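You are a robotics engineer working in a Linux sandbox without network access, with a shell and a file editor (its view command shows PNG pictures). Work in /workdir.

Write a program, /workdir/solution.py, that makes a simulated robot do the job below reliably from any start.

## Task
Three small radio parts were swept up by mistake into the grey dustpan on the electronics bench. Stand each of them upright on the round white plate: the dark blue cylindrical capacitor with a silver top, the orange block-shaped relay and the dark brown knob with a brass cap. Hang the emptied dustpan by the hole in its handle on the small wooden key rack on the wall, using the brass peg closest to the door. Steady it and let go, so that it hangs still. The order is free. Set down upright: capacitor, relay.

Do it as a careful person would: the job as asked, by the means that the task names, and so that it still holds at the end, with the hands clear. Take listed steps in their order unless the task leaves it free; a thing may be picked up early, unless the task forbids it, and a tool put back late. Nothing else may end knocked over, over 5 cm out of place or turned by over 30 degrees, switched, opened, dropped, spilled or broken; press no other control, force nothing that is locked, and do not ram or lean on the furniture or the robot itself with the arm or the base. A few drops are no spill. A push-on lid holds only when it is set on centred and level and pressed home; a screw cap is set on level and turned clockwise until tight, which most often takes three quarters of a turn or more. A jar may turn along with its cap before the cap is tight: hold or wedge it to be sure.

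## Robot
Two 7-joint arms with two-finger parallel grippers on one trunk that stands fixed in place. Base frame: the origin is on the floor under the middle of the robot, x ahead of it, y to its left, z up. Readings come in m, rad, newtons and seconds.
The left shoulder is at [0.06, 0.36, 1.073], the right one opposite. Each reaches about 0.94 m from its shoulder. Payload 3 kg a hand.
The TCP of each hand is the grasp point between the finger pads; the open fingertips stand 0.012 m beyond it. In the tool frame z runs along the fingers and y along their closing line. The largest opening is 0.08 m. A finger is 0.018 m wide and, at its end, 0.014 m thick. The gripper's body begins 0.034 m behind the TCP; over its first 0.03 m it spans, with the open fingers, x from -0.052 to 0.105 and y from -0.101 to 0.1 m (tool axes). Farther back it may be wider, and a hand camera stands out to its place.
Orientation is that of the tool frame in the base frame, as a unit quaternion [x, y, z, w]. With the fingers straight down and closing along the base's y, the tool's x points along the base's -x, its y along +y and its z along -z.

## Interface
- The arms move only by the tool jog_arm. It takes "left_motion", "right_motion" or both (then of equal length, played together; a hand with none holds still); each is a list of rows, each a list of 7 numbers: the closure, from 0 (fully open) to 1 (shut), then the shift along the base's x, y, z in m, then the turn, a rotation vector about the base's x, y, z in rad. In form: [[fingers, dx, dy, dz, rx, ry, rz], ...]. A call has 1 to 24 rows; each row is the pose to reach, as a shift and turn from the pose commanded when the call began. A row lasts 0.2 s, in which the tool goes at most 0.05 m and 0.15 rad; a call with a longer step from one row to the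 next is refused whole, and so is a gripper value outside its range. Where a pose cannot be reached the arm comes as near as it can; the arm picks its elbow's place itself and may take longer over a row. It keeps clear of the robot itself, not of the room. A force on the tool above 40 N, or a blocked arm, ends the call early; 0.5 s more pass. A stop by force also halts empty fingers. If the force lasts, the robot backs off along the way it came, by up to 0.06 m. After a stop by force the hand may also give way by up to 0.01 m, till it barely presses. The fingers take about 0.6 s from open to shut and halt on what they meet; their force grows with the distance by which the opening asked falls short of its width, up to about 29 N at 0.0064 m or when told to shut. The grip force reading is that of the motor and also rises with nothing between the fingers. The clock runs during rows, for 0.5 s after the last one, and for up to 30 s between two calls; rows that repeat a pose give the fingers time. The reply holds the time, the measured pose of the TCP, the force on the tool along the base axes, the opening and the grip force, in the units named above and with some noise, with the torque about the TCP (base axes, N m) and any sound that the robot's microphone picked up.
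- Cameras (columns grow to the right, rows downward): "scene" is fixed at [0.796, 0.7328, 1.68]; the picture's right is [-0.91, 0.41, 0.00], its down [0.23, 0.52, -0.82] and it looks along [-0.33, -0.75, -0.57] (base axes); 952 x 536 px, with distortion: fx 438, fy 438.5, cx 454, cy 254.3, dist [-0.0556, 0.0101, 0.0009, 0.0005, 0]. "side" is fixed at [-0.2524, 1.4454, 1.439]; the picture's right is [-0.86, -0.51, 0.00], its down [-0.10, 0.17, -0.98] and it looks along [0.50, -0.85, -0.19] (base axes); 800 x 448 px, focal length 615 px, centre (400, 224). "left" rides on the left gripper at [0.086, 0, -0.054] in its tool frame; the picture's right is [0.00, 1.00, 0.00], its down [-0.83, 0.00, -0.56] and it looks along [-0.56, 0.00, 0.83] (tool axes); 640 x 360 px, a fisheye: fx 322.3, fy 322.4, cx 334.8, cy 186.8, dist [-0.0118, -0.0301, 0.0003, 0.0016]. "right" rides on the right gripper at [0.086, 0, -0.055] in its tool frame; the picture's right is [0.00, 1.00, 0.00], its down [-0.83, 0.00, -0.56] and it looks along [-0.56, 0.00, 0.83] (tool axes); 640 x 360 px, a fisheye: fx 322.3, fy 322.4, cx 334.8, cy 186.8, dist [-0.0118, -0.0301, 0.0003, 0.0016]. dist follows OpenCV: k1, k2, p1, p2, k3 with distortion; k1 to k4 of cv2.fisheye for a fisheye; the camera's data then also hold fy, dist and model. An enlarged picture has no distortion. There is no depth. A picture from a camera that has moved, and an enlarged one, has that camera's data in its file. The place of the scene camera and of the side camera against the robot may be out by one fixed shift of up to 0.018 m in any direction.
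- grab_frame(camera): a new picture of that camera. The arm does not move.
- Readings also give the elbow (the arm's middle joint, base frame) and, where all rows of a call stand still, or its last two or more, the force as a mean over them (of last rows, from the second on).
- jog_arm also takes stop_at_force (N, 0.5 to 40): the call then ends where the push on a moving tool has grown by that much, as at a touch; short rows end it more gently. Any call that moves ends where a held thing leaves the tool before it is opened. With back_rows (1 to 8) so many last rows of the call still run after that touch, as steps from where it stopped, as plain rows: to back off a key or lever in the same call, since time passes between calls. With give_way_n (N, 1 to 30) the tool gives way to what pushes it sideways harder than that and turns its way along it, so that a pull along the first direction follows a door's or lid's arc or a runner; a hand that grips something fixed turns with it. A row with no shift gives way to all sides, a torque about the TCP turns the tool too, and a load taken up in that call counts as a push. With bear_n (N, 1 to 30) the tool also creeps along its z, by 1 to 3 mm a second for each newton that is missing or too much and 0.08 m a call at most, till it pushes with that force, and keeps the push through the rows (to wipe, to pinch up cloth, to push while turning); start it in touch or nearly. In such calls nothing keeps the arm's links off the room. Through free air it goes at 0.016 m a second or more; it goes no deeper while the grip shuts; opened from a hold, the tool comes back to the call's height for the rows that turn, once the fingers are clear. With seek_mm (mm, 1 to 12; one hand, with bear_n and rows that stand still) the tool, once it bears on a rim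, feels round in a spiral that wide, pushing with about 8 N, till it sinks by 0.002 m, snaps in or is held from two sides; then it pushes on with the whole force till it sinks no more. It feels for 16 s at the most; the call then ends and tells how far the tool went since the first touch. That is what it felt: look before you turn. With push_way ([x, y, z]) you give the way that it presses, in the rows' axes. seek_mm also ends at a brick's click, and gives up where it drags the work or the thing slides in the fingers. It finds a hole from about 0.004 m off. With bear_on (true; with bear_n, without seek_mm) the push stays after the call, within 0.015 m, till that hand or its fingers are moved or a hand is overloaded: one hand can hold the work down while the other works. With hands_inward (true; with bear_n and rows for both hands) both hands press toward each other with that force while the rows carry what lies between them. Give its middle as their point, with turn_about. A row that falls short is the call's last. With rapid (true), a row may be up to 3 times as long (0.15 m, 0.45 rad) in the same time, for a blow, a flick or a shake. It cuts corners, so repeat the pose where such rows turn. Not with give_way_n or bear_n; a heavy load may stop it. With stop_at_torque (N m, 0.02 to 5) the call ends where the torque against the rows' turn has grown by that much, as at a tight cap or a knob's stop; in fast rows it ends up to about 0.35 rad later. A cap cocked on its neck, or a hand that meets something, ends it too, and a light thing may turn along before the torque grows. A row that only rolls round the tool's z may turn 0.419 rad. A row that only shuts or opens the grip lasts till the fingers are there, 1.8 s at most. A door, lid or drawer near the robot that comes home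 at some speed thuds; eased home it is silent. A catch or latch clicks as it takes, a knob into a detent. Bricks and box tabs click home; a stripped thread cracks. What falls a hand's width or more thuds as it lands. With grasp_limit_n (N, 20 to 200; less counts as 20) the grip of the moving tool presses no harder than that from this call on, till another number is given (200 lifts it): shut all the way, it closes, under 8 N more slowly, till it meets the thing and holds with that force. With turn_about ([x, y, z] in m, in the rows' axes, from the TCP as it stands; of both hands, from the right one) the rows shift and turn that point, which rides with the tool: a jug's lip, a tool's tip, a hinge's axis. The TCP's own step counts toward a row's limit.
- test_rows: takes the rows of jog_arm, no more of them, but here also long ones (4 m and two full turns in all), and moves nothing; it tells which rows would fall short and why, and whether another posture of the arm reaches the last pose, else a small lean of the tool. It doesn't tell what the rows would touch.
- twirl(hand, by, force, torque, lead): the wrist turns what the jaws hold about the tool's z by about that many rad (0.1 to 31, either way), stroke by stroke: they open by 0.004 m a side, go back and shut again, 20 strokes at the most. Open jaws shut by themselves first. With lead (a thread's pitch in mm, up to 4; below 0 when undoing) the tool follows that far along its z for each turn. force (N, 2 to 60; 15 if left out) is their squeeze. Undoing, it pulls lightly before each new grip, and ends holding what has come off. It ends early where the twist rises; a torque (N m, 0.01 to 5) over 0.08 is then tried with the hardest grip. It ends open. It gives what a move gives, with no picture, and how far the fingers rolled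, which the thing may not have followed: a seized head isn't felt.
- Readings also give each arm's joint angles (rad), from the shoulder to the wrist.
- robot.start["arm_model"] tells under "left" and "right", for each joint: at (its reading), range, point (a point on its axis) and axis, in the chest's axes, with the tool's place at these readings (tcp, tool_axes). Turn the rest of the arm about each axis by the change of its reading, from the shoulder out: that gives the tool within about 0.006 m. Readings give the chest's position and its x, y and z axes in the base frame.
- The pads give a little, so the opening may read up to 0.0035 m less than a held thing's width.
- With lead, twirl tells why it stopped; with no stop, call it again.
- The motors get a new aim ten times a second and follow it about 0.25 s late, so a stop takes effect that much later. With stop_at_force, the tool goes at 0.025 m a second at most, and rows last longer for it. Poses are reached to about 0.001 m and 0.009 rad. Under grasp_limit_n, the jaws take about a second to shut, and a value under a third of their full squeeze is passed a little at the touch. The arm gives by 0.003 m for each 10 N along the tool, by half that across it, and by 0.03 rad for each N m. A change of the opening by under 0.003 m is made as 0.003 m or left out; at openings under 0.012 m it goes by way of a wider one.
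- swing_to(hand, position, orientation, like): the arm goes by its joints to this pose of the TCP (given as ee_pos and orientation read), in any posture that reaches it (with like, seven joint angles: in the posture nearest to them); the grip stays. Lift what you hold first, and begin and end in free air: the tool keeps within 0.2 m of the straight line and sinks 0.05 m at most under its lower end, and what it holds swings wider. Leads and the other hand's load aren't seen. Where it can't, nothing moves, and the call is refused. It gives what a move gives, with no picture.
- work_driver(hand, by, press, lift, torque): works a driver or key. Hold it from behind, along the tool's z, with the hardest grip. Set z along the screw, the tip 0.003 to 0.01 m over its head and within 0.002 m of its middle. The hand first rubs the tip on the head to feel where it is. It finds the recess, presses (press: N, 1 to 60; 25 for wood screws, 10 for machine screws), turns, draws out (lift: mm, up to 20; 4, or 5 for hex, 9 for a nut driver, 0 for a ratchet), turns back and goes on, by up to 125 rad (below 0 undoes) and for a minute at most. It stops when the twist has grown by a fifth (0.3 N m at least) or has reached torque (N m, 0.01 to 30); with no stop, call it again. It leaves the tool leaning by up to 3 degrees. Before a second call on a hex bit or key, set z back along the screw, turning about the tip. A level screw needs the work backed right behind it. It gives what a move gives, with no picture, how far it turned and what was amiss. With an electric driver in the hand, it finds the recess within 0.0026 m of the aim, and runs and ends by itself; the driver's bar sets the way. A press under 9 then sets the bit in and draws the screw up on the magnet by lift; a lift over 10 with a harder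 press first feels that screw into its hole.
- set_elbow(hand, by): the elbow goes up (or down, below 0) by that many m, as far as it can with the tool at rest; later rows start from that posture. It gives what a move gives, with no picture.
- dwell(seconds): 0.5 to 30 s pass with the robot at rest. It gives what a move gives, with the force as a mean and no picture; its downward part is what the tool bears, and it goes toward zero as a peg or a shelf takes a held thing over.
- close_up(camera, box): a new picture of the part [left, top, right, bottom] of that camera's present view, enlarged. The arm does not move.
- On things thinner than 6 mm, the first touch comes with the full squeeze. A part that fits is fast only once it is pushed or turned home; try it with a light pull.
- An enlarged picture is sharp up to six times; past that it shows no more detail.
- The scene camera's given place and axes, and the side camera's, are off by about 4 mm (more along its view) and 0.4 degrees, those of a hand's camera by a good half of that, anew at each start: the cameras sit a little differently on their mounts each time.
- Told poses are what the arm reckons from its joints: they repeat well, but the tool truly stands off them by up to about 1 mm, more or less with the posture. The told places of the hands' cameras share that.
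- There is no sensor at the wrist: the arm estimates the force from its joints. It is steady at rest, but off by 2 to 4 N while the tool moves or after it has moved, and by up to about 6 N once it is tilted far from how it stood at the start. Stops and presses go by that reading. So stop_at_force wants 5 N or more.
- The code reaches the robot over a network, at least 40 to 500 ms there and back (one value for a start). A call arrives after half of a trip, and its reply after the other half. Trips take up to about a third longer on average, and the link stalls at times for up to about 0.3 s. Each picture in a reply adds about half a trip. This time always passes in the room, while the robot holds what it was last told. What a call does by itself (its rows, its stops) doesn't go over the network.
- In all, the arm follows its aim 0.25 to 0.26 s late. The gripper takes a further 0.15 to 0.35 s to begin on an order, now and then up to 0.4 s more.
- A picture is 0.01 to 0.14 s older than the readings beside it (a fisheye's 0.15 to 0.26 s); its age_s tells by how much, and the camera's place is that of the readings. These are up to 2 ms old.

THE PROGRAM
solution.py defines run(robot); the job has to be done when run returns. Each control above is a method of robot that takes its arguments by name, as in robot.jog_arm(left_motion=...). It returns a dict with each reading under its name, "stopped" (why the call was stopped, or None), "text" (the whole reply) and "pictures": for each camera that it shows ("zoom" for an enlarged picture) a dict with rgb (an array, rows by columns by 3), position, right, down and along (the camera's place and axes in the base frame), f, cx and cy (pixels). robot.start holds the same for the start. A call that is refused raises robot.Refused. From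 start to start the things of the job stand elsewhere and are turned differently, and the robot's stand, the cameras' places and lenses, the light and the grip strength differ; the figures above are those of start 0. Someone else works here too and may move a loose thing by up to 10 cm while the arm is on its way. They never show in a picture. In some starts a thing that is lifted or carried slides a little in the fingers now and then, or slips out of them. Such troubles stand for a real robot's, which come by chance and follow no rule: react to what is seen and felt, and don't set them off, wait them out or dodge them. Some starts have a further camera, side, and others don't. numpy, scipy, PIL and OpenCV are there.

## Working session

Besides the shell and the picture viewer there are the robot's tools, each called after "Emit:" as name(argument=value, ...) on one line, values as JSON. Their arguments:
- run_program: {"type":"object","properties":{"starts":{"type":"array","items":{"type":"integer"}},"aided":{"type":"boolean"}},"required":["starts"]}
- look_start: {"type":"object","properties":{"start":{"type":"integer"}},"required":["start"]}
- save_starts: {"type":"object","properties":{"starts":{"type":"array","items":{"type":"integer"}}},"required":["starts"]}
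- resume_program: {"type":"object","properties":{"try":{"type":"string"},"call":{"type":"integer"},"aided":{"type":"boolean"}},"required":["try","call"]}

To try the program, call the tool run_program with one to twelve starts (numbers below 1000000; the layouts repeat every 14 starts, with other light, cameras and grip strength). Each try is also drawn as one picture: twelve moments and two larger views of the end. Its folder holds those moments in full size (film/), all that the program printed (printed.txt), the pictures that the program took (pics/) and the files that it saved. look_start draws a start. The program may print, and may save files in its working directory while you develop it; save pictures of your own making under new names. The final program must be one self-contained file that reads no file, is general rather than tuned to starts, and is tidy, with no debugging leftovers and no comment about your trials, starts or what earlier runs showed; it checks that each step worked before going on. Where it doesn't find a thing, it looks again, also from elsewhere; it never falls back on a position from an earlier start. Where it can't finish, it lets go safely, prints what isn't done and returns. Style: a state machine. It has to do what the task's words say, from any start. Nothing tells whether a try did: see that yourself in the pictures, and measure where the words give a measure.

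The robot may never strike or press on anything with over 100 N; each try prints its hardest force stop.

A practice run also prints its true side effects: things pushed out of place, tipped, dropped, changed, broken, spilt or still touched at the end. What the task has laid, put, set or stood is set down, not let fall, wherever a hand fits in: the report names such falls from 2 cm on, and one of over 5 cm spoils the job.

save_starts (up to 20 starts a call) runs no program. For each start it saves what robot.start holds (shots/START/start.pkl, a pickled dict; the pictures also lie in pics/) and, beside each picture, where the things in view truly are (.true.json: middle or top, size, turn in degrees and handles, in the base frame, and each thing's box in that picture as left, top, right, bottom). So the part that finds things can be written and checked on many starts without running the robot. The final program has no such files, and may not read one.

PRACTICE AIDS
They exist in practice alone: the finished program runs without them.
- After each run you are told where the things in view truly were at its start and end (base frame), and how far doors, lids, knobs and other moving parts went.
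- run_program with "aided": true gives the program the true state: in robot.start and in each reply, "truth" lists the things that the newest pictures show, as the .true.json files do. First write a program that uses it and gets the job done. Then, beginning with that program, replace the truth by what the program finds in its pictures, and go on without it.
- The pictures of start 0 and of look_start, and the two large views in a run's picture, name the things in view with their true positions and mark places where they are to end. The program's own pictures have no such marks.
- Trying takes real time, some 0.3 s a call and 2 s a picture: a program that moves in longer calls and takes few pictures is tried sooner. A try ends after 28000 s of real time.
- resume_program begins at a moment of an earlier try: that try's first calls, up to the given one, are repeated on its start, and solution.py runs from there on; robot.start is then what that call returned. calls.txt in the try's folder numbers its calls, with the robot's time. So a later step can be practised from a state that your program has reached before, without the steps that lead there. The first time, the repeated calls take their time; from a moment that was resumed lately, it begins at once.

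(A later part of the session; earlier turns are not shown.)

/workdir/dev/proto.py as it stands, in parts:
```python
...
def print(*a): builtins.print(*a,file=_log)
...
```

View /workdir/view/racks034.png

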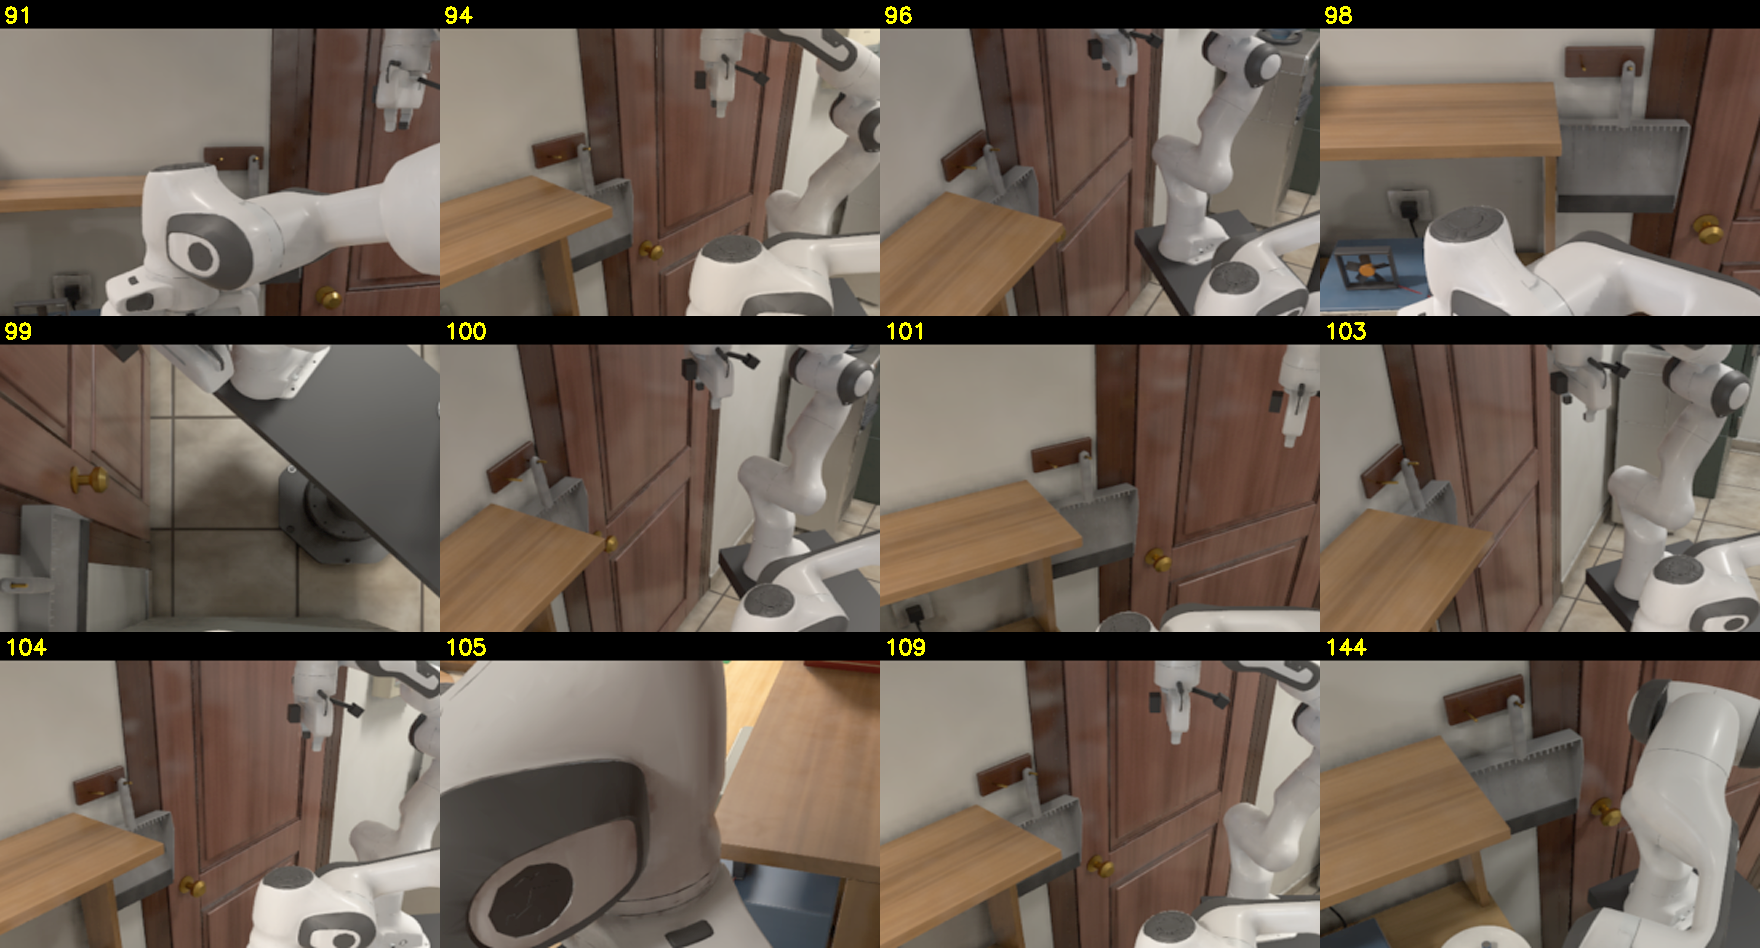

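View /workdir/view/cap144.png

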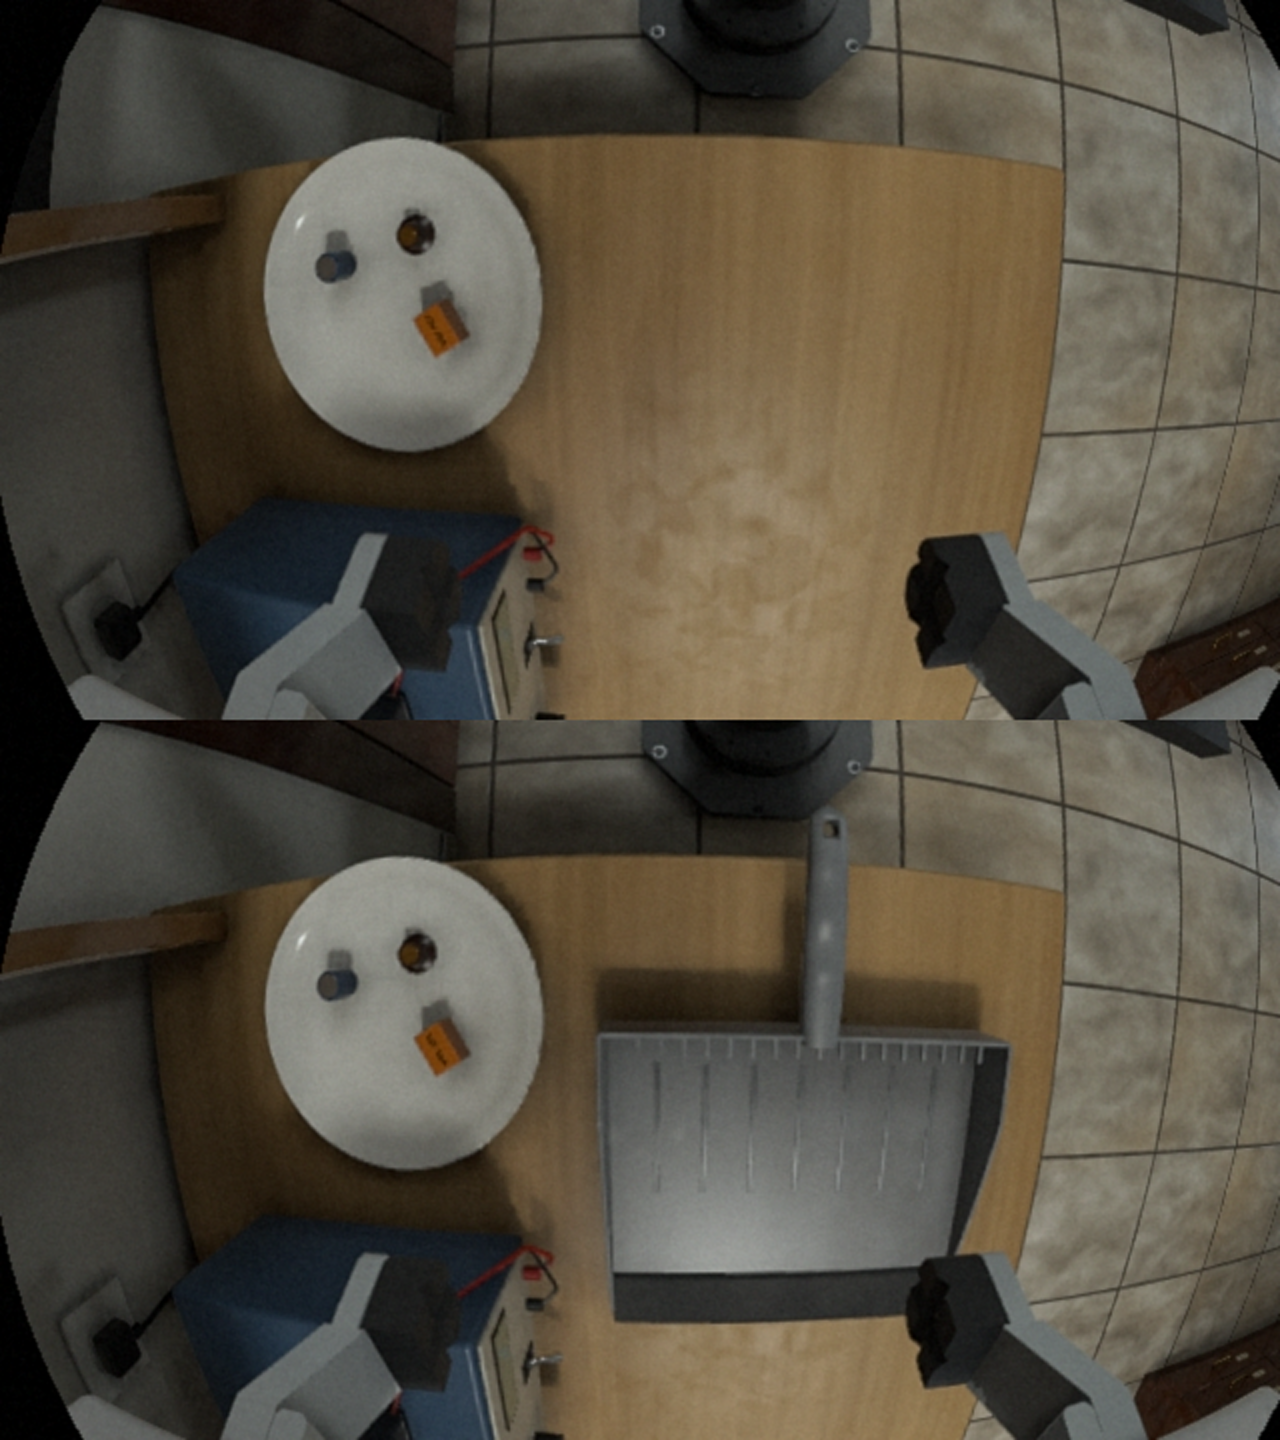

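```bash
cd /workdir; python - <<'E'
import cv2, glob, numpy as np
rows=[]
for s in (99,105):
    d=f'runs/034_start{s}'
    fs=[sorted(glob.glob(d+'/film/*.png'))[-1]]+sorted(f for f in glob.glob(d+'/pics/*_right.png'))[-2:]
    print(fs)
    rows.append(np.hstack([cv2.resize(cv2.imread(f),(640,360)) for f in fs]))
cv2.imwrite('view/racks034b.png',np.vstack(rows))
E
```

```text
['runs/034_start99/film/11_262s.png', 'runs/034_start99/pics/148_right.png', 'runs/034_start99/pics/150_right.png']
['runs/034_start105/film/11_291s.png', 'runs/034_start105/pics/155_right.png', 'runs/034_start105/pics/157_right.png']
```

View /workdir/view/racks034b.png

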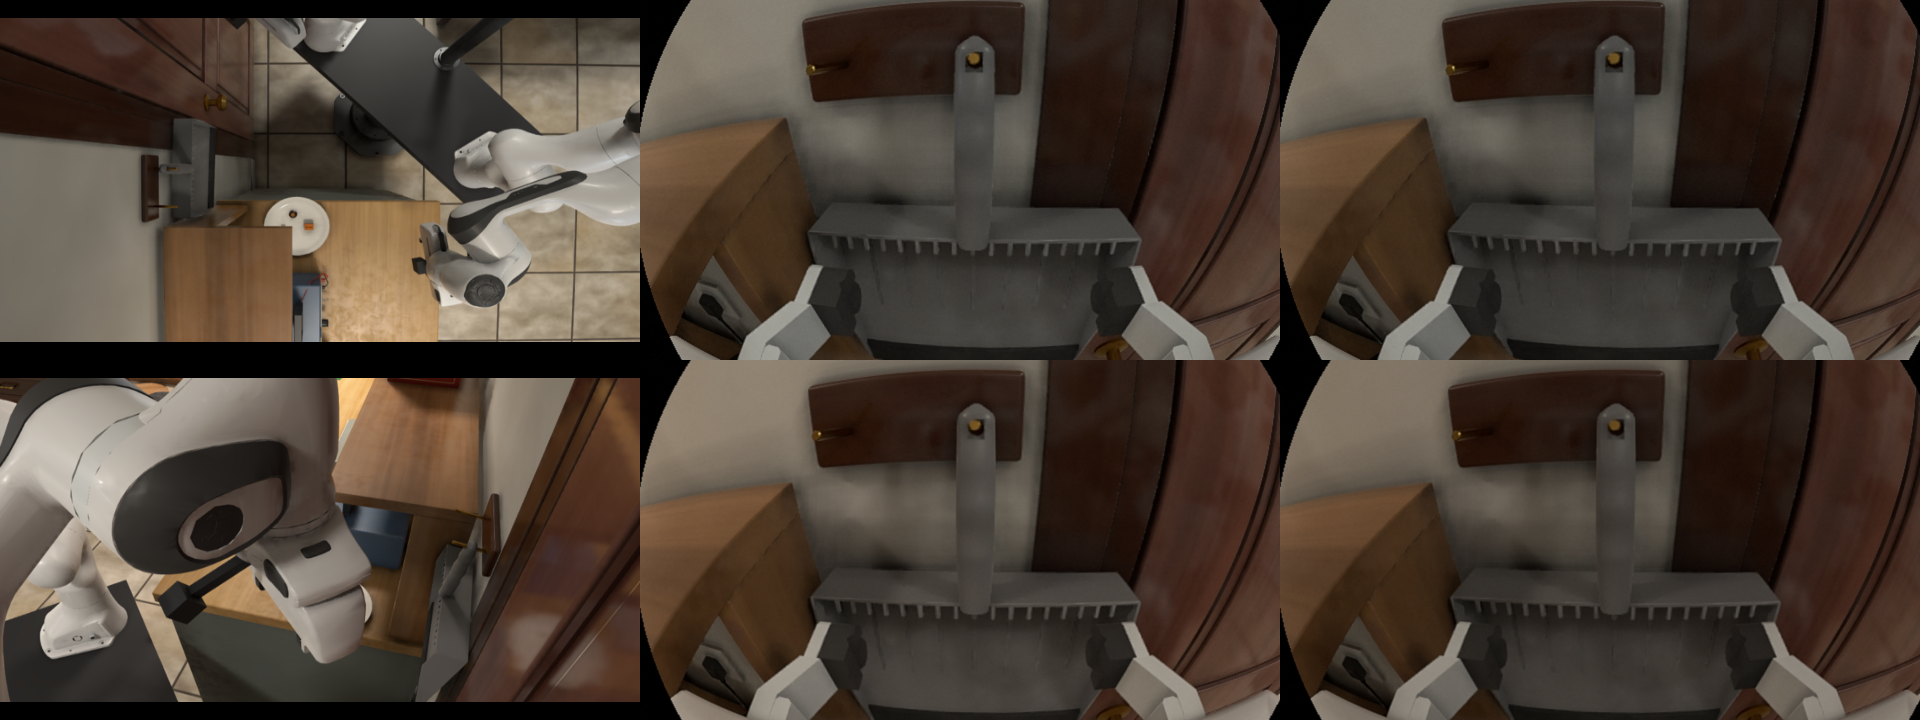

